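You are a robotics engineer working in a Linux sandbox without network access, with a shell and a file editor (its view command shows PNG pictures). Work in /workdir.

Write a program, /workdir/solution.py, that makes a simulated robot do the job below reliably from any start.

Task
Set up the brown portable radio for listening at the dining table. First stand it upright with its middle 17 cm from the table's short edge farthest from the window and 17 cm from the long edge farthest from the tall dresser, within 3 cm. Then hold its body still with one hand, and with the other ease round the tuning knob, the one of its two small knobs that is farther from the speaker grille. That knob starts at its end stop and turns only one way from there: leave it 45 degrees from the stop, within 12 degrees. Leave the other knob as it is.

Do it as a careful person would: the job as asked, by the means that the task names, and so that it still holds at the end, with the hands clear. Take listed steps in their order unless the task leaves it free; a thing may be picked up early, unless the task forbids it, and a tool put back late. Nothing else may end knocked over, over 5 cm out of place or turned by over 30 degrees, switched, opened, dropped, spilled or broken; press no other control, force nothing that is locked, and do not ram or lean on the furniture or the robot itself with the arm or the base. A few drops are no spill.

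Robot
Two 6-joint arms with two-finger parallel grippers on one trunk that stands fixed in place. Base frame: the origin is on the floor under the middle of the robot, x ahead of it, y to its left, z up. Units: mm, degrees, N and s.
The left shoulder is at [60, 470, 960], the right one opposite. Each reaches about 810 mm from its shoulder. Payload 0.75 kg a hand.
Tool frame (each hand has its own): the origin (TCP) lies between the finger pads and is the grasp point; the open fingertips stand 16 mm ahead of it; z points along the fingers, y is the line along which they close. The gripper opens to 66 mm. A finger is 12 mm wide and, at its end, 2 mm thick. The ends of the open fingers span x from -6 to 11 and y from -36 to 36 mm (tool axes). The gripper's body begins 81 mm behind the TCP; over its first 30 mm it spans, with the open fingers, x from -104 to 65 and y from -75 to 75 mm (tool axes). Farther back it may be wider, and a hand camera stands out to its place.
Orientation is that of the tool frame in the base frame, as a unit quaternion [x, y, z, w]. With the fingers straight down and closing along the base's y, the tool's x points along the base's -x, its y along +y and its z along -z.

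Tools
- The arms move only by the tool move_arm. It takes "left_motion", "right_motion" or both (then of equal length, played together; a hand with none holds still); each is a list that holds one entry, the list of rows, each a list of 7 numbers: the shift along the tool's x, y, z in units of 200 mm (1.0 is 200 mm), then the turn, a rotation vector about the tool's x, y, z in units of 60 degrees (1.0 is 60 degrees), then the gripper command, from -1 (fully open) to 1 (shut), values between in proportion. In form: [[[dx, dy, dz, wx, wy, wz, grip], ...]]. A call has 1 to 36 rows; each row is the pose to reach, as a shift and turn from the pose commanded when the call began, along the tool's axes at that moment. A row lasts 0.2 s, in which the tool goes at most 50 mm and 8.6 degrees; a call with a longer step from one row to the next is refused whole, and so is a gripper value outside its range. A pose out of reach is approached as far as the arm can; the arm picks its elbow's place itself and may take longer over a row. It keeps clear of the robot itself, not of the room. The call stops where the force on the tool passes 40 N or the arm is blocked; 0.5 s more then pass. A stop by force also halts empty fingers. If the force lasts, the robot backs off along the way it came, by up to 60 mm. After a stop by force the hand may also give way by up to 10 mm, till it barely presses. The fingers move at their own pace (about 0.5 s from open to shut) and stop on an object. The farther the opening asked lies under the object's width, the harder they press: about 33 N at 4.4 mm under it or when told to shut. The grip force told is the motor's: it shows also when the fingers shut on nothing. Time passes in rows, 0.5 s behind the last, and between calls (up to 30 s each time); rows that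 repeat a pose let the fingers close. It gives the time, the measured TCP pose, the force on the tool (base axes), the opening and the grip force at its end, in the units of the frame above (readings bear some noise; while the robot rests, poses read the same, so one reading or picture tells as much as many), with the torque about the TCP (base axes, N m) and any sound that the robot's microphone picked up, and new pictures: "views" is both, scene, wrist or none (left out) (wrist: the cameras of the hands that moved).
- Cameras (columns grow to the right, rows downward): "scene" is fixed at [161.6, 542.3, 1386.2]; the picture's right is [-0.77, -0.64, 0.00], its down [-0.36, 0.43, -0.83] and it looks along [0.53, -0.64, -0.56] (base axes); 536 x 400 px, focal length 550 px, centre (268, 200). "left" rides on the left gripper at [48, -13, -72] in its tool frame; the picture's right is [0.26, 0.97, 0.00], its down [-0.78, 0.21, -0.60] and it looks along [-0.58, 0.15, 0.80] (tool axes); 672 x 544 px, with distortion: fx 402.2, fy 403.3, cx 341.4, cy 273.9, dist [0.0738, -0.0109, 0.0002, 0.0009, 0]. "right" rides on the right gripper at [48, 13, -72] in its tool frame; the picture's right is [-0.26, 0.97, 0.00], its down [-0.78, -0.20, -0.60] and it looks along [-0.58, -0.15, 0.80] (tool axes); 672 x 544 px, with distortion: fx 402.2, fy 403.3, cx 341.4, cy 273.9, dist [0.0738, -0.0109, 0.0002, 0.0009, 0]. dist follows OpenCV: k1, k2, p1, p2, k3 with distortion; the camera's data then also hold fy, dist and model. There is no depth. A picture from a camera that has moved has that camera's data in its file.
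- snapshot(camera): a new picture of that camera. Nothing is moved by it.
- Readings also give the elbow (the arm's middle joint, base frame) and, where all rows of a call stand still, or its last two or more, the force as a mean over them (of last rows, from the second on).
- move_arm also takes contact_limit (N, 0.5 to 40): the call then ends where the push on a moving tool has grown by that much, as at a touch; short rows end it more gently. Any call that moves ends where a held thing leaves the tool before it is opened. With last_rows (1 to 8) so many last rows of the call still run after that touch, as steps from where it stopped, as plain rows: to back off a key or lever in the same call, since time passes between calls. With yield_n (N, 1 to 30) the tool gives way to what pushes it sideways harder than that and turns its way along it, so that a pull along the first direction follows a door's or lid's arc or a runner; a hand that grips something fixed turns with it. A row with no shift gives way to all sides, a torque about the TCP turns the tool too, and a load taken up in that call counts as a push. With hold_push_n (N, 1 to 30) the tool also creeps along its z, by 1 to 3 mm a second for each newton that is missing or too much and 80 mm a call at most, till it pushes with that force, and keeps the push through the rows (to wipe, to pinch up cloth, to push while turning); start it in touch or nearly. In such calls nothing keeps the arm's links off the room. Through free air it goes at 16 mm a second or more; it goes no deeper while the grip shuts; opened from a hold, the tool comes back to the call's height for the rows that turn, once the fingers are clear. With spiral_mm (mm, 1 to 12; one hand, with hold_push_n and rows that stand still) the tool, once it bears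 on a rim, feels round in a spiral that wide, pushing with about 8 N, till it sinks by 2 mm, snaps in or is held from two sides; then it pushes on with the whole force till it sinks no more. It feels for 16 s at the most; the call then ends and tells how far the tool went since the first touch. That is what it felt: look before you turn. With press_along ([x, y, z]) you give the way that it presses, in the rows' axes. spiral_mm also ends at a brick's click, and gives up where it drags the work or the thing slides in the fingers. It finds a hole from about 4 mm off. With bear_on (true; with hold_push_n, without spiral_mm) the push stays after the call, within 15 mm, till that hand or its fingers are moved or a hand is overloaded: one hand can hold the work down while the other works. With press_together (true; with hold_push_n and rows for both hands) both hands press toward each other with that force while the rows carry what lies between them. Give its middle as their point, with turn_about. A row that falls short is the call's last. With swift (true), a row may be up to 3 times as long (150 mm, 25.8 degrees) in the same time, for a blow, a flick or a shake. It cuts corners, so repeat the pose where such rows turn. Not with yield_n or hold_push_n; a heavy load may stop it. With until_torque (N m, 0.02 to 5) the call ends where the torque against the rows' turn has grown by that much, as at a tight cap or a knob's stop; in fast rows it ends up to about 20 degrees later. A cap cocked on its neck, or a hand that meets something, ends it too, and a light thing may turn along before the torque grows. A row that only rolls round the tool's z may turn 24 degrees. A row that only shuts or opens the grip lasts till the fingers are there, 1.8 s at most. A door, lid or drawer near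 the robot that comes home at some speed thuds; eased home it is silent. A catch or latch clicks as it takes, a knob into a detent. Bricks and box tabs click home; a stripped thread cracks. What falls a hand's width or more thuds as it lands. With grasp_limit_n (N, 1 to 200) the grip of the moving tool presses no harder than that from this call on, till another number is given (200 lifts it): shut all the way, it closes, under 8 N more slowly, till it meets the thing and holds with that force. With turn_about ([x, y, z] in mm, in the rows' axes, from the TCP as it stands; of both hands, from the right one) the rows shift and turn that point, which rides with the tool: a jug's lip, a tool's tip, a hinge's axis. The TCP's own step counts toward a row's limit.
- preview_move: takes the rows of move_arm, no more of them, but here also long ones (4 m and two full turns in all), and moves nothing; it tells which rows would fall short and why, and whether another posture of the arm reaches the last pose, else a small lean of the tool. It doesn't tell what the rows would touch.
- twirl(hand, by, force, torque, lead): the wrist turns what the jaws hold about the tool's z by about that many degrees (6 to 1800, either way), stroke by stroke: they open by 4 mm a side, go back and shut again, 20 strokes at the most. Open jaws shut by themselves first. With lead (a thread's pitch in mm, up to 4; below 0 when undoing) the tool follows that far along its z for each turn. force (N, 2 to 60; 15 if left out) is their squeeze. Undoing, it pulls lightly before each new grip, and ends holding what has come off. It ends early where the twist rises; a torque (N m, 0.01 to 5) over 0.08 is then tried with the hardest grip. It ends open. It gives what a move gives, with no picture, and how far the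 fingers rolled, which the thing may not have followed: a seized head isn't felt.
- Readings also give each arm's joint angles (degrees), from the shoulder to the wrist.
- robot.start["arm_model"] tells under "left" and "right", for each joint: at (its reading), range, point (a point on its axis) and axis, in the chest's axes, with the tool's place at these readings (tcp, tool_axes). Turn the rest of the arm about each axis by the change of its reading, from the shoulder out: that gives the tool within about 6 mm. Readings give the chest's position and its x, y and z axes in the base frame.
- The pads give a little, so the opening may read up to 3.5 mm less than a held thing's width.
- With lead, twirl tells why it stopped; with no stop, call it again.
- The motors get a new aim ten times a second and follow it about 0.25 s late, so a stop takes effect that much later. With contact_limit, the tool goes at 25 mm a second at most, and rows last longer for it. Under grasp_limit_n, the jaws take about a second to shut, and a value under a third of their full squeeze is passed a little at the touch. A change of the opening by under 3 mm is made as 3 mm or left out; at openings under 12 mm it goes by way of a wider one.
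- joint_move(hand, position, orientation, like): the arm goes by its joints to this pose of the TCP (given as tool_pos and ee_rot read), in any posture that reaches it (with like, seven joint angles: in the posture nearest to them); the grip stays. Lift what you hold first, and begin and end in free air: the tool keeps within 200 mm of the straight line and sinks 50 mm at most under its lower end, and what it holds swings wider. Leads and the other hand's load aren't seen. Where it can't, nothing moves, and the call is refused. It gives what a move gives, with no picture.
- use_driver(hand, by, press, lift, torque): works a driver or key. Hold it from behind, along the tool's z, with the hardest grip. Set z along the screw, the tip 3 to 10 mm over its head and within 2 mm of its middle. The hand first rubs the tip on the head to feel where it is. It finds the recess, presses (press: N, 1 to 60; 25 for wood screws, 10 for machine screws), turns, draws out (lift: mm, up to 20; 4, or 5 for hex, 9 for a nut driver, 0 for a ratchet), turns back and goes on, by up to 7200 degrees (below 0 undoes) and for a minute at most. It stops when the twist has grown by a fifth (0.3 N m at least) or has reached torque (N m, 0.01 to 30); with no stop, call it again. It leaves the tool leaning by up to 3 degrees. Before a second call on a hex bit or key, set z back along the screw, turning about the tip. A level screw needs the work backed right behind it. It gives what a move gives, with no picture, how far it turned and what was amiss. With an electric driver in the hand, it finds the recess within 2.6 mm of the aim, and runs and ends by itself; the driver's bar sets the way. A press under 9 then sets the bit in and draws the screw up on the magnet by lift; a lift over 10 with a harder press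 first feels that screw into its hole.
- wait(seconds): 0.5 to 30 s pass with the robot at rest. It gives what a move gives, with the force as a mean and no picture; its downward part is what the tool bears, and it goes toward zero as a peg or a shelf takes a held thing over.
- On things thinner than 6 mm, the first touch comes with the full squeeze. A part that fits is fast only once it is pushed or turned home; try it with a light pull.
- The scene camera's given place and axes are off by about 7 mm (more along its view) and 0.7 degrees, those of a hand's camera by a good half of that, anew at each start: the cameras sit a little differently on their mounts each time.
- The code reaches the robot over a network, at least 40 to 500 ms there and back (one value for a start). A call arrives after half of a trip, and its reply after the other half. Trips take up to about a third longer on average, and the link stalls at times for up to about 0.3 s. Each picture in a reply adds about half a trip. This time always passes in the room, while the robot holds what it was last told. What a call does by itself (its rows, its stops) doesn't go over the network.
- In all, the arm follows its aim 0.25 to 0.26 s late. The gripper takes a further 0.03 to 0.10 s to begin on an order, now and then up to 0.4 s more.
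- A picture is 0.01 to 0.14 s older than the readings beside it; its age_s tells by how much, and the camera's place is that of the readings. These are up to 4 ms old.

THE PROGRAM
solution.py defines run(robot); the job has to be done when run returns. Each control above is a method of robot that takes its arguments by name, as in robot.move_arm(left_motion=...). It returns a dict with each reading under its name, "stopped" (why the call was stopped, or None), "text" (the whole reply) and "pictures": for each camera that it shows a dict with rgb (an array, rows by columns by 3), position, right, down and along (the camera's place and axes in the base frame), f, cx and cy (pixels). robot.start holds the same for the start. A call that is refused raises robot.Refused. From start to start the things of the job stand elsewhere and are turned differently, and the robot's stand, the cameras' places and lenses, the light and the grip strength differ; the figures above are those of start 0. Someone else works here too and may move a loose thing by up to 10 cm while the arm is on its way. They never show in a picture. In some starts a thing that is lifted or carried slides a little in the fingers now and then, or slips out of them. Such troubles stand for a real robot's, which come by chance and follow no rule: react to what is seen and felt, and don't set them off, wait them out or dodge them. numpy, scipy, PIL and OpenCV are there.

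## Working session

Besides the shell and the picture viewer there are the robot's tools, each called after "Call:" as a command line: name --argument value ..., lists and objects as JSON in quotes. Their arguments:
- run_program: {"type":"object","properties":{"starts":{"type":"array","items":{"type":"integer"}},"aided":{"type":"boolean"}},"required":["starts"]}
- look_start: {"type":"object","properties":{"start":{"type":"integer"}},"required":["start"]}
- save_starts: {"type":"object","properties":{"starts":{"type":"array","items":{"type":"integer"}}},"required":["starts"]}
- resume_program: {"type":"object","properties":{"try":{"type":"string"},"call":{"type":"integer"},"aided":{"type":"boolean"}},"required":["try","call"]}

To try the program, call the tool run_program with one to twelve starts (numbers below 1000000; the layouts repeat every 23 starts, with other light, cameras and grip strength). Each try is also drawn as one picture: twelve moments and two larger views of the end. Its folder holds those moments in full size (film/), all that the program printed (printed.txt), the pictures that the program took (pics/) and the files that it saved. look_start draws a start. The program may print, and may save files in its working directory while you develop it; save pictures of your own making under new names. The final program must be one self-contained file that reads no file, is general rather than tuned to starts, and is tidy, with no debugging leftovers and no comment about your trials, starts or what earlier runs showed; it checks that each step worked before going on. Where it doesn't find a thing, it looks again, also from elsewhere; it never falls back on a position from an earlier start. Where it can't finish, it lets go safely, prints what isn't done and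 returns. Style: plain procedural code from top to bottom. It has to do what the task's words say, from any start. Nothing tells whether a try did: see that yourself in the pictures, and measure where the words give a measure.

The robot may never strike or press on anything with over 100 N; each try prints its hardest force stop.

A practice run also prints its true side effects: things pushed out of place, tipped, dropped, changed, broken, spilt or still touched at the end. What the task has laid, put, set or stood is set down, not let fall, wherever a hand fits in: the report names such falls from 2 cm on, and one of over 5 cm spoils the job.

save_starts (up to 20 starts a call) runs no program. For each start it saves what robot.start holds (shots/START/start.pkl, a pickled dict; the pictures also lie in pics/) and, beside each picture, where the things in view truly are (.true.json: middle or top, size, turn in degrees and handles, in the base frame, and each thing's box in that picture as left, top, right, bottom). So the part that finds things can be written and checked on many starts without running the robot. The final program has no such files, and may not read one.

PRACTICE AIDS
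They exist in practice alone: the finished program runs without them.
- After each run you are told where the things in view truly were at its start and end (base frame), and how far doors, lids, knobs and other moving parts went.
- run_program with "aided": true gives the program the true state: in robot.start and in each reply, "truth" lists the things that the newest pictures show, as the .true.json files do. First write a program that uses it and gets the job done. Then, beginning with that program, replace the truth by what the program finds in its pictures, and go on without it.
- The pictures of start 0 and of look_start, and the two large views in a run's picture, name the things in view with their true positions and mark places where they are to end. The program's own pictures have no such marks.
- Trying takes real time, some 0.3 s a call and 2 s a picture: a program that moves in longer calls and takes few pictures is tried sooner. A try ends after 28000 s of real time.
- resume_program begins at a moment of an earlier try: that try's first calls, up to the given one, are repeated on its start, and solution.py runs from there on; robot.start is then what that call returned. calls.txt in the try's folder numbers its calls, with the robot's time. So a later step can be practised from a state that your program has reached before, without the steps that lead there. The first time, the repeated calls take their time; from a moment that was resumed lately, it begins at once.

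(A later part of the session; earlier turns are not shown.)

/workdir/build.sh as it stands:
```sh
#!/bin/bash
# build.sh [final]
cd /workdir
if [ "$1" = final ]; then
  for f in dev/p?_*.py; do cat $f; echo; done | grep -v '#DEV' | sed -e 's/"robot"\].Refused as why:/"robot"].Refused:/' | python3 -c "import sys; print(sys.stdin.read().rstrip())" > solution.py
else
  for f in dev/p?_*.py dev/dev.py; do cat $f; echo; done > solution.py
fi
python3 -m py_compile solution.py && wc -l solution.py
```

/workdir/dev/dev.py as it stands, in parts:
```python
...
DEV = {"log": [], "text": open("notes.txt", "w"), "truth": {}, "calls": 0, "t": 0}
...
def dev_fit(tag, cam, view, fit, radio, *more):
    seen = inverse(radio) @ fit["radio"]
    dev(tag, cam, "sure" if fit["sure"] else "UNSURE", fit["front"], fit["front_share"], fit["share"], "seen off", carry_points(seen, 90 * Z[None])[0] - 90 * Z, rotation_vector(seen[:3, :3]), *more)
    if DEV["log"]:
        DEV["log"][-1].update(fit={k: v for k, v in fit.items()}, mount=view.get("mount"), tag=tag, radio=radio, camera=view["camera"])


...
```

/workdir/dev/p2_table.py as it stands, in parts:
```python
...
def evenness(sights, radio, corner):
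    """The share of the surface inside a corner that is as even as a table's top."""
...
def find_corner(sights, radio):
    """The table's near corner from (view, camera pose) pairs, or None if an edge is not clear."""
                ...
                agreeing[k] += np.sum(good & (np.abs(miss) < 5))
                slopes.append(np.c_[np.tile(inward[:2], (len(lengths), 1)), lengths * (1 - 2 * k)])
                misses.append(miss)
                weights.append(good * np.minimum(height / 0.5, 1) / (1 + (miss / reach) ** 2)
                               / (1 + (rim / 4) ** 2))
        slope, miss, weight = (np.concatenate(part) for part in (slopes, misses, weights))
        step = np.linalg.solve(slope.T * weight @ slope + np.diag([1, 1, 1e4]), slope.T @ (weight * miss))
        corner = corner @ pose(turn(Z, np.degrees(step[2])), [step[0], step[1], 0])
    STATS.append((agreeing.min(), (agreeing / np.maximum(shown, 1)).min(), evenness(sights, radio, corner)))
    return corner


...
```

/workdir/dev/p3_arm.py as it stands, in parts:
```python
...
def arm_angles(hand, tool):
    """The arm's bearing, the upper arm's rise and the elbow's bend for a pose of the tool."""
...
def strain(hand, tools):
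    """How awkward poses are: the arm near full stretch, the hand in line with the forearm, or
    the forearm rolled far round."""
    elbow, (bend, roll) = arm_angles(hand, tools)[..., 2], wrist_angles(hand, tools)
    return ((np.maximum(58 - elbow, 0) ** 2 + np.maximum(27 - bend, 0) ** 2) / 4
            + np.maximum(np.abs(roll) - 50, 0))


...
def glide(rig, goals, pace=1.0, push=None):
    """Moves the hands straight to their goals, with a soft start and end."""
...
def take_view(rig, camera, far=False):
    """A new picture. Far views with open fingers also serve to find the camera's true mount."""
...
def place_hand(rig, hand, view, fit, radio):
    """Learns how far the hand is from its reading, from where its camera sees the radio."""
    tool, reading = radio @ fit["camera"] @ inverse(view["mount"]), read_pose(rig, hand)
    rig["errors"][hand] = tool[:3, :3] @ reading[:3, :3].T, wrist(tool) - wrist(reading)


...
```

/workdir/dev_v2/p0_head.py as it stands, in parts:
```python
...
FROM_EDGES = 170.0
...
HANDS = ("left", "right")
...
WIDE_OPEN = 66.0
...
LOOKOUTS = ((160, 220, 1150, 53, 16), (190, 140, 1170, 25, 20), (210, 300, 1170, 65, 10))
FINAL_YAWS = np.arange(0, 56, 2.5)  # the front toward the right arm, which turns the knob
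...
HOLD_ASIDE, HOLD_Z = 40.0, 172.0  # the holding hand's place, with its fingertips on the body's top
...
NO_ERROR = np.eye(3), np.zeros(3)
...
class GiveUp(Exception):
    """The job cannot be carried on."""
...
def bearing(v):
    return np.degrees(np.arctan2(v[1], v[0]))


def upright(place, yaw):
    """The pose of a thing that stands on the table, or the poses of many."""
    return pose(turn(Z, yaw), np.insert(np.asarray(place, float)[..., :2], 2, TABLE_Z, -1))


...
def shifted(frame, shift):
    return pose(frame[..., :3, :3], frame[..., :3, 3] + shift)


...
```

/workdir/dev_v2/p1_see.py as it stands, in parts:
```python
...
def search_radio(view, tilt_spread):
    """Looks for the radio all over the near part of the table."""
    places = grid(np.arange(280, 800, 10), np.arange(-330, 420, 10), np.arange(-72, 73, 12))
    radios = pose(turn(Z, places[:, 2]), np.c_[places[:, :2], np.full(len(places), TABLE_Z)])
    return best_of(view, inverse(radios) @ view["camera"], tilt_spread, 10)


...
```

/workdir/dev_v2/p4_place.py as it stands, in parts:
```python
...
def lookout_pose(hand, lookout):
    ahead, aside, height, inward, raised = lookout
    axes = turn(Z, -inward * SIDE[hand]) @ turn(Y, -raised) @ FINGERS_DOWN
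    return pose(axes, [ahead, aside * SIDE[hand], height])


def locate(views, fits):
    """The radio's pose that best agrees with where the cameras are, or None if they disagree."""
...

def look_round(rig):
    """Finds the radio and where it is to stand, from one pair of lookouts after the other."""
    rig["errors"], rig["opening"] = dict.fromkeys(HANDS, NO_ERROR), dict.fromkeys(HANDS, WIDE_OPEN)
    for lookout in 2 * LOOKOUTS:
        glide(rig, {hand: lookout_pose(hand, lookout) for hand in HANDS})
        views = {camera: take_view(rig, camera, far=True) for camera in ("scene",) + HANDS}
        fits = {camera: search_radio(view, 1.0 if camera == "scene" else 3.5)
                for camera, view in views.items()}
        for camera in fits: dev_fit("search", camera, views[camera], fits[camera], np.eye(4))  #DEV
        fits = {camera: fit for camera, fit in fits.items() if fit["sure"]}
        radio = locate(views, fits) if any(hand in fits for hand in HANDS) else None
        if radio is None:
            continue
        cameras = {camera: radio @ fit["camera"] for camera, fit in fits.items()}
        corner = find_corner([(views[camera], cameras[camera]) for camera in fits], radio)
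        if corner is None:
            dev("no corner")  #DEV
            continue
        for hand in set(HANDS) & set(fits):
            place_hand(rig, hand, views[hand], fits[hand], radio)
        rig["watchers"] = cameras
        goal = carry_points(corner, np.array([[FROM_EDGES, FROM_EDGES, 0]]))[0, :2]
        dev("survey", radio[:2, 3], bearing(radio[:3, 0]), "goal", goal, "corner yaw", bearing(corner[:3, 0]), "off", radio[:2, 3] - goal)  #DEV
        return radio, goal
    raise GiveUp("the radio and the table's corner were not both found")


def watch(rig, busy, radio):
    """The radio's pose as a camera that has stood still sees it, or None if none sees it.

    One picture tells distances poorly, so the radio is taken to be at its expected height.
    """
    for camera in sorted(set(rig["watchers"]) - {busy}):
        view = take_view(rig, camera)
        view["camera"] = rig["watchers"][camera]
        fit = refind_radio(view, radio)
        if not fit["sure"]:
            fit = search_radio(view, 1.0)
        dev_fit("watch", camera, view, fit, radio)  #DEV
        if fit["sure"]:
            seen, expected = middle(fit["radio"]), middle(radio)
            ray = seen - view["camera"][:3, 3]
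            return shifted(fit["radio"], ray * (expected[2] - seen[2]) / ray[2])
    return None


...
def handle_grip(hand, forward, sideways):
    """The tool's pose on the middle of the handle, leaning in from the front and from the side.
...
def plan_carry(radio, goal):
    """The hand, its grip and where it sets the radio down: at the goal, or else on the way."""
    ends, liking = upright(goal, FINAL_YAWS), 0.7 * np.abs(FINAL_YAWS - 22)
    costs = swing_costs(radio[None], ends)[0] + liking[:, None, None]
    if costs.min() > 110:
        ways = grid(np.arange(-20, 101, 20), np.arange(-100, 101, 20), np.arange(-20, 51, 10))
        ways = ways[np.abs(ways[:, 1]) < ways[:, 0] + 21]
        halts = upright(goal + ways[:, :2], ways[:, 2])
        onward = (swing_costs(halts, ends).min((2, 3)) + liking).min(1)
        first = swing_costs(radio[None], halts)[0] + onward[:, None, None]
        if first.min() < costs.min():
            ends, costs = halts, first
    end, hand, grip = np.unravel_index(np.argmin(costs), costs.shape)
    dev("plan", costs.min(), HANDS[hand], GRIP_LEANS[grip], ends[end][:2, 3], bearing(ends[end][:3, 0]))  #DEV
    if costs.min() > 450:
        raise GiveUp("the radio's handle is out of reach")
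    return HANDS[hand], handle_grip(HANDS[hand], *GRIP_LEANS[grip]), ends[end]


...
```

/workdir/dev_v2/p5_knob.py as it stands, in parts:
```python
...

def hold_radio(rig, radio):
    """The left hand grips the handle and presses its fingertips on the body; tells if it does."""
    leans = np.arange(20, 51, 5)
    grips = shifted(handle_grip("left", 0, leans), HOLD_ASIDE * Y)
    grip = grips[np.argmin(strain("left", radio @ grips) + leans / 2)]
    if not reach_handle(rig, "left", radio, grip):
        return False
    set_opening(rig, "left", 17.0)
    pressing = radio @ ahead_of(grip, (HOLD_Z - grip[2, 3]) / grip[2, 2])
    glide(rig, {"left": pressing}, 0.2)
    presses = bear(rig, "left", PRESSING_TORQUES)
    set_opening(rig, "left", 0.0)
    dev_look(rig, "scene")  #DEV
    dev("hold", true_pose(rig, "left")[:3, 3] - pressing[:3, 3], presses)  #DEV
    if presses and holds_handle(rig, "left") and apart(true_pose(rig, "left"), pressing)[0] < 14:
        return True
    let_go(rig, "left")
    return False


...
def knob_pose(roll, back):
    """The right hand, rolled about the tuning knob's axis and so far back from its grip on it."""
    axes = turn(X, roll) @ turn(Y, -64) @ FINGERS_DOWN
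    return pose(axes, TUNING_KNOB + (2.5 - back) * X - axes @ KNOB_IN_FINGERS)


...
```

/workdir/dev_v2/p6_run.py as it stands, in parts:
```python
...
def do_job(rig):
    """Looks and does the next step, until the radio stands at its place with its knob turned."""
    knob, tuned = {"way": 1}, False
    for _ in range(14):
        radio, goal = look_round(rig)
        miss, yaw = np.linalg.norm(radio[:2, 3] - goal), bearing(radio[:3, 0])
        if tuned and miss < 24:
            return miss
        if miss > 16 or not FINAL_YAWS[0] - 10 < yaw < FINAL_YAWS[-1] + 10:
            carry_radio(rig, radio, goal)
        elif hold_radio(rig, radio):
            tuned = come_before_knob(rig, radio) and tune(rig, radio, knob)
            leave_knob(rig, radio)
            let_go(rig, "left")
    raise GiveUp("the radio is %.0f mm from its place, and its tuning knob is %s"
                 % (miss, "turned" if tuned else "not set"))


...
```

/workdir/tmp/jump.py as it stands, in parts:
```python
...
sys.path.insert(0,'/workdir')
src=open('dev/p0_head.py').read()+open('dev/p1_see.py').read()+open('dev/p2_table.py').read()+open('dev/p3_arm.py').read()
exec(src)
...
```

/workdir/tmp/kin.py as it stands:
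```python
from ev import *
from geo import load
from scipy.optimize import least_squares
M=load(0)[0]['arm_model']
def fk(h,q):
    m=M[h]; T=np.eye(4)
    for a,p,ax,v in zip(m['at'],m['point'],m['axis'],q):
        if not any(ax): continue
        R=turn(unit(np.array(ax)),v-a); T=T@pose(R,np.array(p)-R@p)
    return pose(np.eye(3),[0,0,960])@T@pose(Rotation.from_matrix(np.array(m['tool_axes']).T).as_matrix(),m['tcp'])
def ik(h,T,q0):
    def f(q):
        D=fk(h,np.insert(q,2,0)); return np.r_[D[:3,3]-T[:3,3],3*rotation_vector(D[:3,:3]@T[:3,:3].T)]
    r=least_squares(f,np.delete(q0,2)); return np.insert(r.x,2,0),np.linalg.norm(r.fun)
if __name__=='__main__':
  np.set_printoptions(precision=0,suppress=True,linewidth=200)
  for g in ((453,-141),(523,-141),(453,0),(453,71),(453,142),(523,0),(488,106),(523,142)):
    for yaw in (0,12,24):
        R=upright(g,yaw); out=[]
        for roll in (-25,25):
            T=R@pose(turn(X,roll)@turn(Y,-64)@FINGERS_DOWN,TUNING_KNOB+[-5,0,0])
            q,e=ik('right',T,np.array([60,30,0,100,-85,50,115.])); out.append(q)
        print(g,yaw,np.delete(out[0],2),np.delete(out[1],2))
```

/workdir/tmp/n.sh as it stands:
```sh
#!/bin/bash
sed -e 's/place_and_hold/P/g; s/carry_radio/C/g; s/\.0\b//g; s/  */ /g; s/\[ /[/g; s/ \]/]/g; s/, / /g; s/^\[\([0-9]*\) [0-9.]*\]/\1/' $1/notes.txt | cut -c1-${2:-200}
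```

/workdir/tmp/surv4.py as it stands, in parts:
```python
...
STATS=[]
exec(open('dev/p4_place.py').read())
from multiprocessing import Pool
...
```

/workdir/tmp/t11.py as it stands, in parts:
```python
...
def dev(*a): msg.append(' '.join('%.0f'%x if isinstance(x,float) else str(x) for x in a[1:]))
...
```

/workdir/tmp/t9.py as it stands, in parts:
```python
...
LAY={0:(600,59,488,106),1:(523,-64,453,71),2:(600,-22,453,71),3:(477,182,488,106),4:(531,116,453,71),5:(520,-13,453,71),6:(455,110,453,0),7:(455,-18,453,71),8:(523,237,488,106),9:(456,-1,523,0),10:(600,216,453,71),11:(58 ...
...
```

```bash
cd /workdir && cat > tmp/moved.py <<'E'
import sys,re,numpy as np
for d in sys.argv[1:]:
    last=None; touched=False
    for l in open(d+'/notes.txt'):
        l=re.sub(r'\s+',' ',l)
        if re.search('hoist|bear|set_opening|let_go|twist',l): touched=True
        m=re.search(r'truth \[(.*?)\] (\S+)',l)
        if m:
            c=np.array(m[1].split(','),float)
            if last is not None and not touched and np.abs(c-last).max()>2: print(d,l[:12],last,c)
            last=c; touched=False
E
python3 tmp/moved.py runs/01[3-7]_*; tmp/n.sh runs/017_start100 200 | awk '($1>=13 && $1<=34)'; tmp/n.sh runs/017_start105 200 | awk '($1>=13 && $1<=47)' | grep -v watch
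```

```text
runs/014_start1 [27 35.5] tr [505.   5. 866.] [506.   5. 858.]
13 truth [523 237 856] 0.00 0 760.00 [523 237 944] [0 0]
13 watch right sure 88 0.69 0.76 seen off [-0.2 -0.3 -0.4] [-0.1 0.2 -0.1]
14 reach l n=7 [543. 229. 947.] err [-1. 2.2 2.1] 0.4 tau [-0.3 -3.1 1.9] F7 lead [-0.2 -0.4 0.6] sag [-0.1 0.9 0.2] gap 35 q [19 34 68 21 74 -82] 
15 reach l n=2 [545. 227. 946.] err [1.2 0.9 1.5] 0.3 tau [-0.6 -4. -0.9] F21 lead [-0.3 -0.5 -0.1] sag [-0.1 1.1 0.1] gap 34 q [19 34 67 21 74 -81] 
16 truth [525 237 857] 0.00 1 760.00 [527 237 945] [0 0]
16 watch right sure 99 0.77 0.81 seen off [3.4 1.8 -1.] [0. 1.3 0.1]
17 set_opening<C l n=1 [546. 227. 948.] err [0. 0. 0.] 0 tau [-0.8 -3.7 -0.8] F20 lead [-0.3 -0.4 0.3] sag [-0.1 1.1 0.1] gap 7 q [19 34 67 21 74 -81] 
18 hoist l n=2 [546. 227. 947.] err [-1.4 -0.1 -4.1] 0.4 tau [-0.8 4.4 -3.1] F11 lead [-0.1 1.6 -0.3] sag [-0.1 1.1 0.1] gap 7 q [20 34 67 20 74 -81] 
19 hoist l n=2 [546. 226. 955.] err [-1.7 0. -2.8] 0.8 tau [0.3 7.2 -5.6] F20 lead [0.1 2.3 -0.9] sag [-0.1 1.1 0.1] gap 7 q [20 34 65 20 76 -81] 
20 hoist l n=2 [548. 227. 961.] err [-0.7 0.8 -2.] 0.2 tau [0.1 7.8 -5.7] F20 lead [0.1 2.3 -1.3] sag [-0.1 1.1 0.1] gap 7 q [19 34 64 20 77 -80] 
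21 hoist l n=2 [550. 226. 968.] err [0.9 0.1 1.] 0.3 tau [-0. 6.4 -5.6] F22 lead [0.1 1.9 -1.2] sag [-0.1 1.1 0.1] gap 7 q [19 34 63 20 78 -80] 
22 hoist l n=4 [546. 203. 970.] err [0.7 0.6 3.2] 0.4 tau [-0.4 6.1 -3.] F11 lead [-0.1 2.2 -0.6] sag [-0.1 1.1 0.1] gap 7 q [22 34 63 20 76 -73] 
23 truth [538 208 879] 4.00 4 774.00 [541 213 967] [0 0]
23 watch right sure 84 0.66 0.54 seen off [39.1 24.4 -20.2] [-0.2 -0.4 5.4]
24 hoist l n=4 [545. 183. 974.] err [4.4 4. 7.3] 0.8 tau [-2. 3.5 -1.] F9 lead [-0.8 2.2 0.2] sag [-0.1 1.1 0.1] gap 12 q [24 34 62 19 73 -67] 
25 truth [539 190 856] 7.00 0 760.00 [539 190 944] [0 0]
25 watch right sure 112 0.88 0.85 seen off [18.8 -1.7 -29.4] [-0.2 0.7 -1.3]
26 hoist l n=5 [538. 164. 984.] err [5. 6.7 17.1] 2 tau [-3.2 2. 1.7] F21 lead [-1.4 1.8 0.5] sag [-0.1 1.1 0.1] gap 12 q [27 32 63 17 70 -60] 
26 askew
27 bear<let_go l n=2 [540. 164. 984.] err [1.8 0.7 -0.1] 0.4 tau [-0.7 2.1 -1.1] F4 lead [-0.2 1.2 0.2] sag [-0.1 1.1 0.1] gap 12 q [27 32 63 17 70 -60] 
28 truth [534 179 866] 11.00 5 759.00 [534 171 954] [0 0]
29 set_opening<let_go l n=1 [539. 163. 984.] err [0. 0. 0.] 0 tau [-0.6 1. -0.2] F3 lead [-0.2 1.1 0.] sag [-0.1 1.1 0.1] gap 34 q [27 32 63 17 70 -60] 
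30 let_go l n=7 [532. 184. 1046.] err [-0.3 -2.4 8.5] 1.2 tau [0.4 4.1 -1.7] F8 lead [0.3 2. -0.1] sag [0.2 0.3 0.3] gap 34 q [26 27 60 17 77 -59] 
31 let_go l n=3 [503. 186. 1099.] err [0.3 0.3 0.9] 0.5 tau [-0.1 4.1 -2.3] F8 lead [-0.2 2.1 0.3] sag [-0.1 0.4 0.8] gap 34 q [27 23 57 16 85 -56] 
32 look_round l n=17 [155. 223. 1149.] err [-4.8 3.4 -1.2] 0.8 tau [-0.2 2.4 -0.5] F6 lead [1.3 1. -0.1] sag [1.4 -0. -0.] gap 66 q [74 -26 100 -6 91 20] 
32 look_round r n=17 [160. -222. 1150.] err [-0.4 -1.7 -0.1] 0.6 tau [-0.1 1.5 2.4] F15 lead [0.9 0.2 -2.7] sag [0.9 -0.5 -3.2] gap 66 q [72 -25 98 -5 92 18] 
33 truth [533 187 856] 11.00 0 760.00 [533 187 944] [0]
34 truth [533 187 856] 11.00 0 760.00 [533 187 944] [0]
13 reach l n=8 [549. 29. 945.] err [0.4 -1.1 -0.4] 0.3 tau [0.1 -2.6 -1.4] F23 lead [-0.2 -0.2 -0.1] sag [-0.2 0.9 0.2] gap 34 q [39 41 58 19 42 -69] 
14 truth [544 23 856] 0.00 0 760.00 [544 23 944] [0 0]
15 set_opening<C l n=1 [548. 29. 943.] err [0. 0. 0.] 0 tau [-0.1 -3.3 -1.4] F26 lead [-0.1 -0. 0.1] sag [-0.2 0.9 0.2] gap 10 q [39 42 58 19 42 -69] 
16 hoist l n=2 [547. 29. 943.] err [-2.1 0.5 -4.3] 0.6 tau [0.7 2.5 -3.] F15 lead [-0.1 2. -0.5] sag [-0.2 0.9 0.2] gap 10 q [39 42 58 19 43 -69] 
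17 hoist l n=2 [549. 28. 956.] err [-0.7 -0.4 2.6] 0.4 tau [0.1 7.7 -5.6] F21 lead [0.1 3.5 0.2] sag [-0.2 0.9 0.2] gap 10 q [40 42 55 17 45 -67] 
18 hoist l n=2 [550. 28. 956.] err [-0.4 0.9 -3.4] 0.4 tau [0.6 7.6 -5.2] F18 lead [0.1 3.3 -0.4] sag [-0.2 0.9 0.2] gap 10 q [39 42 55 17 45 -67] 
19 hoist l n=2 [550. 28. 960.] err [-0.4 0.8 -2.4] 0.4 tau [0.5 7.3 -5.4] F21 lead [0. 3.1 -0.6] sag [-0.2 0.9 0.2] gap 10 q [39 42 55 18 46 -68] 
20 hoist l n=4 [539. 12. 965.] err [1.8 2. 3.1] 0.3 tau [-0.4 6.6 -5.4] F23 lead [-0.3 2.9 -0.2] sag [-0.2 0.9 0.2] gap 9 q [42 42 54 15 46 -62] 
21 truth [541 2 879] 0.00 5 771.00 [539 9 966] [0 0]
22 hoist l n=4 [522. -9. 964.] err [-0.3 -2.7 1.8] 0.5 tau [-0.8 7.7 -1.7] F24 lead [-0.1 3.2 0.1] sag [-0.2 0.9 0.2] gap 9 q [45 42 54 10 44 -56] 
23 truth [525 -18 877] 2.00 5 769.00 [523 -11 964] [0 0]
24 hoist l n=4 [507. -21. 958.] err [-0. 1. -4.] 0.2 tau [-0.4 7.3 -2.5] F16 lead [-0.1 2.9 -0.6] sag [-0.2 0.9 0.2] gap 9 q [47 42 55 7 43 -51] 
25 truth [510 -29 871] 3.00 4 765.00 [508 -23 958] [0 0]
26 hoist l n=4 [491. -35. 958.] err [-0.9 1.2 -4.6] 0.5 tau [0.1 7.9 -5.8] F22 lead [-0.2 2.9 -1.1] sag [-0.2 0.9 0.2] gap 9 q [50 42 55 4 43 -46] 
27 truth [493 -44 871] 4.00 4 765.00 [491 -38 958] [0 0]
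28 hoist l n=4 [475. -50. 963.] err [0. 0.4 1.1] 0.3 tau [-0.1 6.7 -5.4] F22 lead [-0.2 2.6 -0.9] sag [-0.2 0.9 0.2] gap 9 q [52 42 54 0 43 -40] 
29 truth [478 -61 875] 4.00 6 765.00 [476 -52 963] [0 -0]
30 hoist l n=4 [459. -65. 967.] err [0.7 -1.9 5.2] 0.6 tau [-0.1 5.1 -2.7] F9 lead [-0.2 2.7 -0.1] sag [-0.2 0.9 0.2] gap 9 q [55 42 53 -4 43 -35] 
31 truth [463 -77 880] 4.00 7 768.00 [460 -67 967] [0 0]
32 hoist l n=2 [458. -64. 962.] err [-0.3 -1. -1.2] 0.3 tau [0.2 7. -1.3] F23 lead [-0.1 3. -0.4] sag [-0.2 0.9 0.2] gap 9 q [55 42 54 -4 43 -35] 
33 hoist l n=2 [458. -63. 961.] err [0.5 -0.3 2.7] 0.3 tau [-0.4 5.9 -1.2] F19 lead [-0. 2.7 0.2] sag [-0.2 0.9 0.2] gap 9 q [55 42 54 -4 43 -34] 
34 hoist l n=2 [458. -62. 955.] err [0.1 0.2 -1.3] 0.4 tau [0.8 6.5 -0.9] F24 lead [0.1 2.8 -0.] sag [-0.2 0.9 0.2] gap 9 q [55 42 55 -4 42 -34] 
35 hoist l n=2 [457. -64. 954.] err [-0.6 -1.6 3.] 0.6 tau [0.5 5.3 -0.5] F21 lead [0.2 2.5 0.2] sag [-0.2 0.9 0.2] gap 9 q [55 42 56 -3 41 -35] 
36 hoist l n=2 [457. -65. 954.] err [-0.5 -3.4 3.5] 1 tau [0.5 6.3 0.6] F34 lead [0.2 2.8 0.6] sag [-0.2 0.9 0.2] gap 9 q [55 42 56 -3 40 -35] 
37 bear<let_go l n=2 [452. -69. 952.] err [-4.3 -3.7 -1.9] 0.4 tau [0.7 4.3 -1.2] F11 lead [0.3 1.3 -0.4] sag [-0.2 0.9 0.2] gap 9 q [55 42 56 -4 40 -35] 
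38 bear<let_go l n=2 [446. -71. 950.] err [-6.5 -2. -2.6] 1.1 tau [-0.1 1.3 -2.7] F18 lead [0.4 0.9 0.2] sag [-0.2 0.9 0.2] gap 9 q [56 42 56 -4 40 -34] 
39 bear<let_go l n=2 [445. -71. 949.] err [-1. -0.6 -0.5] 0.2 tau [-0.5 1.5 -0.2] F5 lead [-0.1 0.8 0.] sag [-0.2 0.9 0.2] gap 9 q [56 42 56 -4 40 -35] 
40 truth [452 -77 862] 3.00 4 758.00 [446 -73 950] [0 0]
41 set_opening<let_go l n=1 [444. -71. 950.] err [0. 0. 0.] 0 tau [-0.4 0.4 -2.] F15 lead [-0.1 0.8 0.1] sag [-0.2 0.9 0.2] gap 34 q [56 42 56 -4 41 -35] 
42 let_go l n=7 [421. -44. 1000.] err [-0.9 -2.6 5.1] 0.8 tau [-0.3 4.1 1.1] F24 lead [-0.3 2.4 1.1] sag [-0.1 0.7 0.8] gap 34 q [56 31 66 -4 41 -34] 
43 let_go l n=3 [391. -42. 1054.] err [-1.2 -0.5 -1.4] 0.5 tau [-0.7 4.2 -2.2] F8 lead [-0.3 2.1 -0.3] sag [0.1 0.4 0.1] gap 34 q [59 27 63 -6 49 -32] 
44 look_round l n=18 [158. 227. 1156.] err [-2.2 6.8 6.5] 1.4 tau [-0.3 2.6 1.1] F13 lead [0.1 0.3 0.2] sag [0.3 -0.7 -0.1] gap 66 q [72 -26 99 -6 91 19] 
44 look_round r n=18 [160. -223. 1150.] err [0.3 -2.7 -0.1] 0.3 tau [-0.4 -1.7 1.8] F6 lead [-0.6 -1.1 -0.1] sag [-0.4 -0.4 -0.5] gap 66 q [72 -25 99 -5 91 18] 
45 truth [459 -81 856] 2.00 0 760.00 [459 -81 944] [0 0]
46 truth [459 -81 856] 2.00 0 760.00 [459 -81 944] [0 0]
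47 truth [459 -81 856] 2.00 0 760.00 [459 -81 944] [0 0]
47 search scene sure 105 0.82 0.80 seen off [448.9 -82.4 768.] [-0.6 0.5 2.]
47 search left sure 111 0.87 0.90 seen off [462.3 -85.4 772.5] [-0.2 -0.7 2.]
47 search right sure 109 0.88 0.84 seen off [469. -77.5 770.1] [1.1 -0.2 0.1]
47 locate [0.2 -0.1 0.1 0. 0.7 0. -0.2 -0.6 0.7]
47 survey [459.3 -77.6] 2.15 goal [457.1 -63.6] corner yaw -44.36 off [2.2 -14.]
47 looking [12.3 45.]
```

```bash
cd /workdir && python3 - <<'E'
p='dev/p2_table.py'; s=open(p).read()
s=s.replace('''    STATS.append((agreeing.min(), (agreeing / np.maximum(shown, 1)).min(), evenness(sights, radio, corner)))
    return corner
''','''    dev("corner", agreeing, shown, evenness(sights, radio, corner))  #DEV
    clear = np.all(agreeing >= np.maximum(0.4 * shown, 20)) and evenness(sights, radio, corner) > 0.75
    return corner if clear else None
''')
open(p,'w').write(s)

p='dev/p4_place.py'; s=open(p).read()
a=s.index('def look_round'); b=s.index('def watch')
s=s[:a]+'''def find_goal(views, cameras, radio):
    """The place at the right distance from the table's two edges, or None if they are not clear."""
    usable = HANDS if set(HANDS) <= set(cameras) else cameras
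    corner = find_corner([(views[camera], cameras[camera]) for camera in usable], radio)
    return None if corner is None else (corner @ [FROM_EDGES, FROM_EDGES, 0, 1])[:2]


def look_round(rig, last_goal):
    """Finds the radio and where it is to stand, from one pair of lookouts after the other.

    The table stays put, so the goal has to agree with the last look, which also serves if the
    table's edges show from no lookout.
    """
    rig["errors"], rig["opening"] = dict.fromkeys(HANDS, NO_ERROR), dict.fromkeys(HANDS, WIDE_OPEN)
    for number, lookout in enumerate(2 * LOOKOUTS):
        glide(rig, {hand: lookout_pose(hand, lookout) for hand in HANDS})
        views = {camera: take_view(rig, camera, far=True) for camera in ("scene",) + HANDS}
        fits = {camera: search_radio(view, 1.0 if camera == "scene" else 3.5)
                for camera, view in views.items()}
        for camera in fits: dev_fit("search", camera, views[camera], fits[camera], np.eye(4))  #DEV
        fits = {camera: fit for camera, fit in fits.items() if fit["sure"]}
        radio = locate(views, fits) if any(hand in fits for hand in HANDS) else None
        if radio is None:
            continue
        rig["watchers"] = {camera: radio @ fit["camera"] for camera, fit in fits.items()}
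        goal = find_goal(views, rig["watchers"], radio)
        if last_goal is not None and (goal is None or np.linalg.norm(goal - last_goal) > 50):
            dev("goal refused", goal)  #DEV
            goal = last_goal if number >= len(LOOKOUTS) else None
        if goal is not None:
            for hand in set(HANDS) & set(fits):
                place_hand(rig, hand, views[hand], fits[hand], radio)
            dev("survey", radio[:2, 3], bearing(radio[:3, 0]), "goal", goal, "off", radio[:2, 3] - goal)  #DEV
            return radio, goal
    raise GiveUp("the radio and the table's corner were not both found")


'''+s[b:]
s=s.replace('''    ends, liking = upright(goal, FINAL_YAWS), 0.7 * np.abs(FINAL_YAWS - 22)
''','''    ends = upright(goal, FINAL_YAWS)
    liking = 0.7 * np.abs(FINAL_YAWS - 22) + [tuning_strain(end) for end in ends]
''')
s=s.replace("if costs.min() > 110:","if costs.min() > 125:")
open(p,'w').write(s)

p='dev/p5_knob.py'; s=open(p).read()
s=s.replace('''def hold_radio(rig, radio):
    """The left hand grips the handle and presses its fingertips on the body; tells if it does."""
    leans = np.arange(20, 51, 5)
    grips = shifted(handle_grip("left", 0, leans), HOLD_ASIDE * Y)
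    grip = grips[np.argmin(strain("left", radio @ grips) + leans / 2)]
''','''def holding_grip(radio):
    """The easiest grip in which the left hand holds the radio still, and its strain."""
    leans = np.arange(20, 51, 5)
    grips = shifted(handle_grip("left", 0, leans), HOLD_ASIDE * Y)
    strains = strain("left", radio @ grips) + leans / 2
    return grips[np.argmin(strains)], strains.min()


def tuning_strain(radio):
    """How awkward it is for the two arms to hold the radio and reach its knob where it stands."""
    elbow = arm_angles("right", radio @ knob_pose(0, 0))[2]
    turned_away = max(abs(bearing(radio[:3, 0]) - 27) - 35, 0)
    return holding_grip(radio)[1] + max(58 - elbow, 0) ** 2 / 4 + 30 * turned_away


def hold_radio(rig, radio):
    """The left hand grips the handle and presses its fingertips on the body; tells if it does."""
    grip = holding_grip(radio)[0]
''')
open(p,'w').write(s)

p='dev/p6_run.py'; s=open(p).read()
s=s.replace('''    knob, tuned = {"way": 1}, False
    for _ in range(14):
        radio, goal = look_round(rig)
        miss, yaw = np.linalg.norm(radio[:2, 3] - goal), bearing(radio[:3, 0])
        if tuned and miss < 24:
            return miss
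        if miss > 16 or not FINAL_YAWS[0] - 10 < yaw < FINAL_YAWS[-1] + 10:
''','''    knob, tuned, goal = {"way": 1}, False, None
    for step in range(14):
        radio, goal = look_round(rig, goal)
        miss = np.linalg.norm(radio[:2, 3] - goal)
        if tuned and miss < 24:
            return miss
        if miss > min(12 + step, 20) or tuning_strain(radio) > 120:
''')
open(p,'w').write(s)
E
cat tmp/t11.py
```

```text
from t9 import *
for f in ('p3_arm','p4_place'): exec(open(f'/workdir/dev/{f}.py').read())
GRIP_LEANS=grid(np.arange(0,61,5),np.arange(-10,36,5))
msg=[]
def dev(*a): msg.append(' '.join('%.0f'%x if isinstance(x,float) else str(x) for x in a[1:]))
def joints(h,T):
    a=arm_angles(h,T); r,L,q4,q5=geom(h,T); best=None
    for q6 in (-90,0,90):
        q,e=ik(h,T,np.array([-a[0]*SIDE[h],90-a[1],0,a[2],-q4*SIDE[h],q5,q6]))
        if e<1 and q[5]>0: q[6]=(q[6]+180)%360-180; return np.delete(q,2)
if __name__=='__main__':
  for k,(x,y,gx,gy) in LAY.items():
    radio=upright((x,y),0); goal=np.array([gx,gy],float)
    for hop in range(3):
        t=time.time(); h,g,end=plan_carry(radio,goal); print(k,msg[-1],joints(h,radio@g),joints(h,end@g),'%.1fs'%(time.time()-t)); radio=end
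        if np.linalg.norm(end[:2,3]-goal)<1: break
```

```bash
cd /workdir && cat > tmp/t13.py <<'E'
import sys,time
sys.path.insert(0,'tmp')
from t9 import LAY
msg=[]
def dev(*a): msg.append(' '.join('%.0f'%x if isinstance(x,float) else str(x) for x in a[1:]))
for f in ('p0_head','p1_see','p2_table','p3_arm','p4_place','p5_knob'): exec(open(f'dev/{f}.py').read())
np.set_printoptions(precision=0,suppress=True,linewidth=200)
cases=[(k,x,y,0,gx,gy) for k,(x,y,gx,gy) in LAY.items()]+[(107,522,-56,-20,459,-139),(107,535,-45,-20,459,-139),(107,547,-32,-20,459,-139),(107,450,-118,55,459,-139),(107,450,-141,0,453,-141)]
for k,x,y,yaw,gx,gy in cases:
    radio=upright((x,y),yaw); goal=np.array([gx,gy],float); out=[]
    for hop in range(4):
        h,g,end=plan_carry(radio,goal); out.append(msg[-1]); radio=end
        if np.linalg.norm(end[:2,3]-goal)<1 and tuning_strain(end)<120: break
    print(k,' | '.join(out),'strain %.0f'%tuning_strain(end))
E
python3 tmp/t13.py
```

```text
0 74 left [50 15] [488. 106.] 50 strain 10
1 61 right [50 -5] [453.  71.] 40 strain 10
2 90 right [45 30] [453.  71.] 48 strain 10
3 36 left [ 0 35] [488. 106.] 32 strain 10
4 33 left [25 10] [453.  71.] 22 strain 10
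5 45 right [50 10] [453.  71.] 22 strain 10
6 94 right [45 35] [513.  60.] 20 | 36 left [10 30] [453.   0.] 22 strain 12
7 51 left [45 10] [453.  71.] 35 strain 10
8 27 left [ 0 25] [488. 106.] 25 strain 10
9 49 right [45  5] [523.   0.] 30 strain 18
10 35 left [30 10] [453.  71.] 20 strain 10
11 87 right [40 35] [488.  35.] 38 strain 10
12 69 left [35 35] [453. -71.] 7 strain 22
13 83 left [20 35] [453. -70.] 20 strain 20
14 27 left [ 0 15] [453.  71.] 30 strain 10
15 123 left [60 10] [513. -61.] -20 | 60 right [ 5 35] [ 453. -141.] 35 strain 30
16 42 left [50  0] [488. 106.] 25 strain 10
17 54 left [45 10] [523. 142.] 42 strain 10
18 30 left [15 10] [488. 106.] 22 strain 10
19 50 right [50 15] [453.  71.] 20 strain 10
20 30 left [25  5] [488. 106.] 18 strain 10
21 24 left [ 0 25] [453.  71.] 20 strain 10
22 45 left [40 10] [453.  71.] 32 strain 10
107 68 right [ 5 35] [ 459. -139.] 38 strain 31
107 89 right [ 5 35] [ 459. -139.] 45 strain 37
107 82 right [30 35] [ 519. -199.] 50 | 47 right [10 -5] [ 459. -139.] 22 strain 35
107 46 right [ 5 -5] [ 459. -139.] 32 strain 31
107 44 right [5 0] [ 453. -141.] 22 strain 33
```

```bash
cd /workdir && ./build.sh
```

```text
1197 solution.py
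```

Call:
run_program --starts '[107,115,117,130,132,122,121,116,118,120,126,128]' --aided true

```text
start 107: the program ran to its end; ended at 295 s after 195 calls; force stops 0; side effects: none; picture: runs/018_start107/film.png
truly, at the start (base frame, mm): radio middle [567.0, 22.0, 856.0], turned -90.0 degrees; dining table top [1061.0, 71.0, 760.0], turned -135.0 degrees; radio tuning knob middle [516.0, -77.0, 816.0], turned to 0.0 degrees (shut 0.0, open 270.0); radio volume knob middle [516.0, -30.0, 816.0], turned to 0.0 degrees (shut 0.0, open 270.0)
truly, at the end (base frame, mm): radio middle [462.0, -128.0, 856.0], turned -70.0 degrees; dining table top [1061.0, 71.0, 760.0], turned -135.0 degrees; radio tuning knob middle [447.0, -239.0, 816.0], turned to 45.6 degrees (shut 0.0, open 270.0); radio volume knob middle [431.0, -194.0, 816.0], turned to 0.0 degrees (shut 0.0, open 270.0)
truly, parts that move: radio tuning knob turns from 0 (shut) to 270 (open) degrees: 0 at the start, 0 to 45.6 on the way, 45.6 at the end; radio volume knob turns from 0 (shut) to 270 (open) degrees: 0 at the start, 0 to 0 on the way, 0 at the end
Done: the radio stands 6 mm from its place, with its tuning knob turned.

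start 115: the program ran to its end; ended at 146 s after 104 calls; force stops 0; side effects: none; picture: runs/018_start115/film.png
truly, at the start (base frame, mm): radio middle [600.0, 59.0, 856.0], turned -90.0 degrees; dining table top [1096.0, 318.0, 760.0], turned -135.0 degrees; radio tuning knob middle [548.0, -40.0, 816.0], turned to 0.0 degrees (shut 0.0, open 270.0); radio volume knob middle [548.0, 7.0, 816.0], turned to 0.0 degrees (shut 0.0, open 270.0)
truly, at the end (base frame, mm): radio middle [492.0, 111.0, 856.0], turned -36.0 degrees; radio tuning knob middle [542.0, 12.0, 816.0], turned to 44.8 degrees (shut 0.0, open 270.0)
truly, parts that move: radio tuning knob turns from 0 (shut) to 270 (open) degrees: 0 at the start, 0 to 44.8 on the way, 44.8 at the end; radio volume knob turns from 0 (shut) to 270 (open) degrees: 0 at the start, 0 to 0 on the way, 0 at the end
Done: the radio stands 5 mm from its place, with its tuning knob turned.

start 117: the program ran to its end; ended at 188 s after 97 calls; force stops 0; side effects: none; picture: runs/018_start117/film.png
truly, at the start (base frame, mm): radio middle [600.0, -22.0, 856.0], turned -90.0 degrees; dining table top [1061.0, 283.0, 760.0], turned -135.0 degrees; radio tuning knob middle [548.0, -121.0, 816.0], turned to 0.0 degrees (shut 0.0, open 270.0); radio volume knob middle [548.0, -74.0, 816.0], turned to 0.0 degrees (shut 0.0, open 270.0)
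truly, at the end (base frame, mm): radio middle [456.0, 87.0, 856.0], turned -49.0 degrees; radio tuning knob middle [482.0, -21.0, 816.0], turned to 46.1 degrees (shut 0.0, open 270.0)
truly, parts that move: radio tuning knob turns from 0 (shut) to 270 (open) degrees: 0 at the start, 0 to 46.2 on the way, 46.1 at the end; radio volume knob turns from 0 (shut) to 270 (open) degrees: 0 at the start, 0 to 0 on the way, 0 at the end
Done: the radio stands 11 mm from its place, with its tuning knob turned.

start 130: the program ran to its end; ended at 263 s after 172 calls; force stops 0; side effects: none; picture: runs/018_start130/film.png
truly, at the start (base frame, mm): radio middle [567.0, 22.0, 856.0], turned -90.0 degrees; dining table top [1061.0, 71.0, 760.0], turned -135.0 degrees; radio tuning knob middle [516.0, -77.0, 816.0], turned to 0.0 degrees (shut 0.0, open 270.0)
truly, at the end (base frame, mm): radio middle [451.0, -136.0, 856.0], turned -74.0 degrees; radio tuning knob middle [430.0, -245.0, 816.0], turned to 46.3 degrees (shut 0.0, open 270.0); radio volume knob middle [416.0, -201.0, 816.0], turned to 0.0 degrees (shut 0.0, open 270.0)
truly, parts that move: radio tuning knob turns from 0 (shut) to 270 (open) degrees: 0 at the start, 0 to 46.3 on the way, 46.3 at the end; radio volume knob turns from 0 (shut) to 270 (open) degrees: 0 at the start, 0 to 0 on the way, 0 at the end
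Done: the radio stands 6 mm from its place, with its tuning knob turned.

start 132: the program ran to its end; ended at 138 s after 91 calls; force stops 0; side effects: none; picture: runs/018_start132/film.png
truly, at the start (base frame, mm): radio middle [523.0, 28.0, 856.0], turned -90.0 degrees; dining table top [1131.0, 354.0, 760.0], turned -135.0 degrees; radio tuning knob middle [471.0, -71.0, 816.0], turned to 0.0 degrees (shut 0.0, open 270.0); radio volume knob middle [471.0, -24.0, 816.0], turned to 0.0 degrees (shut 0.0, open 270.0)
truly, at the end (base frame, mm): radio middle [534.0, 139.0, 856.0], turned -49.0 degrees; radio tuning knob middle [559.0, 30.0, 816.0], turned to 46.6 degrees (shut 0.0, open 270.0)
truly, parts that move: radio tuning knob turns from 0 (shut) to 270 (open) degrees: 0 at the start, 0 to 46.8 on the way, 46.6 at the end; radio volume knob turns from 0 (shut) to 270 (open) degrees: 0 at the start, 0 to 0 on the way, 0 at the end
Done: the radio stands 9 mm from its place, with its tuning knob turned.

start 122: the program ran to its end; ended at 175 s after 93 calls; force stops 0; side effects: none; picture: runs/018_start122/film.png
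truly, at the start (base frame, mm): radio middle [455.0, -18.0, 856.0], turned -90.0 degrees; dining table top [1061.0, 283.0, 760.0], turned -135.0 degrees; radio tuning knob middle [404.0, -116.0, 816.0], turned to 0.0 degrees (shut 0.0, open 270.0); radio volume knob middle [404.0, -70.0, 816.0], turned to 0.0 degrees (shut 0.0, open 270.0)
truly, at the end (base frame, mm): radio middle [457.0, 74.0, 856.0], turned -59.0 degrees; dining table top [1061.0, 283.0, 760.0], turned -135.0 degrees; radio tuning knob middle [464.0, -37.0, 816.0], turned to 46.4 degrees (shut 0.0, open 270.0)
truly, parts that move: radio tuning knob turns from 0 (shut) to 270 (open) degrees: 0 at the start, 0 to 46.4 on the way, 46.4 at the end; radio volume knob turns from 0 (shut) to 270 (open) degrees: 0 at the start, 0 to 0 on the way, 0 at the end
Done: the radio stands 3 mm from its place, with its tuning knob turned.

start 121: the program ran to its end; ended at 192 s after 126 calls; force stops 0; side effects: none; picture: runs/018_start121/film.png
truly, at the start (base frame, mm): radio middle [455.0, 110.0, 856.0], turned -90.0 degrees; dining table top [1061.0, 212.0, 760.0], turned -135.0 degrees; radio tuning knob middle [404.0, 11.0, 816.0], turned to 0.0 degrees (shut 0.0, open 270.0); radio volume knob middle [404.0, 58.0, 816.0], turned to 0.0 degrees (shut 0.0, open 270.0)
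truly, at the end (base frame, mm): radio middle [455.0, 1.0, 856.0], turned -65.0 degrees; radio tuning knob middle [450.0, -111.0, 816.0], turned to 44.9 degrees (shut 0.0, open 270.0)
truly, parts that move: radio tuning knob turns from 0 (shut) to 270 (open) degrees: 0 at the start, 0 to 44.9 on the way, 44.9 at the end; radio volume knob turns from 0 (shut) to 270 (open) degrees: 0 at the start, 0 to 0 on the way, 0 at the end
Done: the radio stands 3 mm from its place, with its tuning knob turned.

start 116: the program ran to its end; ended at 146 s after 98 calls; force stops 0; side effects: none; picture: runs/018_start116/film.png
truly, at the start (base frame, mm): radio middle [523.0, -64.0, 856.0], turned -90.0 degrees; dining table top [1061.0, 283.0, 760.0], turned -135.0 degrees; radio tuning knob middle [472.0, -163.0, 816.0], turned to 0.0 degrees (shut 0.0, open 270.0); radio volume knob middle [472.0, -116.0, 816.0], turned to 0.0 degrees (shut 0.0, open 270.0)
truly, at the end (base frame, mm): radio middle [459.0, 73.0, 856.0], turned -47.0 degrees; radio tuning knob middle [488.0, -34.0, 816.0], turned to 44.7 degrees (shut 0.0, open 270.0)
truly, parts that move: radio tuning knob turns from 0 (shut) to 270 (open) degrees: 0 at the start, 0 to 44.7 on the way, 44.7 at the end; radio volume knob turns from 0 (shut) to 270 (open) degrees: 0 at the start, 0 to 0 on the way, 0 at the end
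Done: the radio stands 5 mm from its place, with its tuning knob turned.

start 118: the program ran to its end; ended at 138 s after 91 calls; force stops 0; side effects: none; picture: runs/018_start118/film.png
truly, at the start (base frame, mm): radio middle [477.0, 183.0, 856.0], turned -90.0 degrees; dining table top [1096.0, 318.0, 760.0], turned -135.0 degrees; radio tuning knob middle [426.0, 84.0, 816.0], turned to 0.0 degrees (shut 0.0, open 270.0); radio volume knob middle [426.0, 131.0, 816.0], turned to 0.0 degrees (shut 0.0, open 270.0)
truly, at the end (base frame, mm): radio middle [494.0, 107.0, 856.0], turned -57.0 degrees; dining table top [1096.0, 318.0, 760.0], turned -135.0 degrees; radio tuning knob middle [504.0, -4.0, 816.0], turned to 44.6 degrees (shut 0.0, open 270.0)
truly, parts that move: radio tuning knob turns from 0 (shut) to 270 (open) degrees: 0 at the start, 0 to 44.6 on the way, 44.6 at the end; radio volume knob turns from 0 (shut) to 270 (open) degrees: 0 at the start, 0 to 0 on the way, 0 at the end
Done: the radio stands 5 mm from its place, with its tuning knob turned.

start 120: the program ran to its end; ended at 173 s after 94 calls; force stops 0; side effects: none; picture: runs/018_start120/film.png
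truly, at the start (base frame, mm): radio middle [520.0, -13.0, 856.0], turned -90.0 degrees; dining table top [1061.0, 283.0, 760.0], turned -135.0 degrees; radio tuning knob middle [468.0, -112.0, 816.0], turned to 0.0 degrees (shut 0.0, open 270.0); radio volume knob middle [468.0, -65.0, 816.0], turned to 0.0 degrees (shut 0.0, open 270.0)
truly, at the end (base frame, mm): radio middle [452.0, 83.0, 856.0], turned -61.0 degrees; dining table top [1061.0, 283.0, 760.0], turned -135.0 degrees; radio tuning knob middle [455.0, -28.0, 816.0], turned to 45.2 degrees (shut 0.0, open 270.0)
truly, parts that move: radio tuning knob turns from 0 (shut) to 270 (open) degrees: 0 at the start, 0 to 45.2 on the way, 45.2 at the end; radio volume knob turns from 0 (shut) to 270 (open) degrees: 0 at the start, 0 to 0 on the way, 0 at the end
Done: the radio stands 8 mm from its place, with its tuning knob turned.

start 126: the program ran to its end; ended at 304 s after 166 calls; force stops 0; side effects: none; picture: runs/018_start126/film.png
truly, at the start (base frame, mm): radio middle [581.0, -3.0, 856.0], turned -90.0 degrees; dining table top [1096.0, 247.0, 760.0], turned -135.0 degrees; radio volume knob middle [529.0, -55.0, 816.0], turned to 0.0 degrees (shut 0.0, open 270.0)
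truly, at the end (base frame, mm): radio middle [496.0, 36.0, 856.0], turned -64.0 degrees; radio tuning knob middle [494.0, -75.0, 816.0], turned to 44.5 degrees (shut 0.0, open 270.0)
truly, parts that move: radio volume knob turns from 0 (shut) to 270 (open) degrees: 0 at the start, 0 to 0 on the way, 0 at the end; radio tuning knob turns from 0 (shut) to 270 (open) degrees: 0 at the start, 0 to 44.5 on the way, 44.5 at the end
Done: the radio stands 6 mm from its place, with its tuning knob turned.

start 128: the program ran to its end; ended at 144 s after 94 calls; force stops 0; side effects: none; picture: runs/018_start128/film.png
truly, at the start (base frame, mm): radio middle [544.0, 23.0, 856.0], turned -90.0 degrees; dining table top [1061.0, 141.0, 760.0], turned -135.0 degrees; radio tuning knob middle [493.0, -75.0, 816.0], turned to 0.0 degrees (shut 0.0, open 270.0); radio volume knob middle [493.0, -29.0, 816.0], turned to 0.0 degrees (shut 0.0, open 270.0)
truly, at the end (base frame, mm): radio middle [449.0, -57.0, 856.0], turned -91.0 degrees; radio tuning knob middle [395.0, -155.0, 816.0], turned to 44.7 degrees (shut 0.0, open 270.0); radio volume knob middle [396.0, -108.0, 816.0], turned to 0.0 degrees (shut 0.0, open 270.0)
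truly, parts that move: radio tuning knob turns from 0 (shut) to 270 (open) degrees: 0 at the start, 0 to 44.7 on the way, 44.7 at the end; radio volume knob turns from 0 (shut) to 270 (open) degrees: 0 at the start, 0 to 0 on the way, 0 at the end
Done: the radio stands 12 mm from its place, with its tuning knob turned.
```

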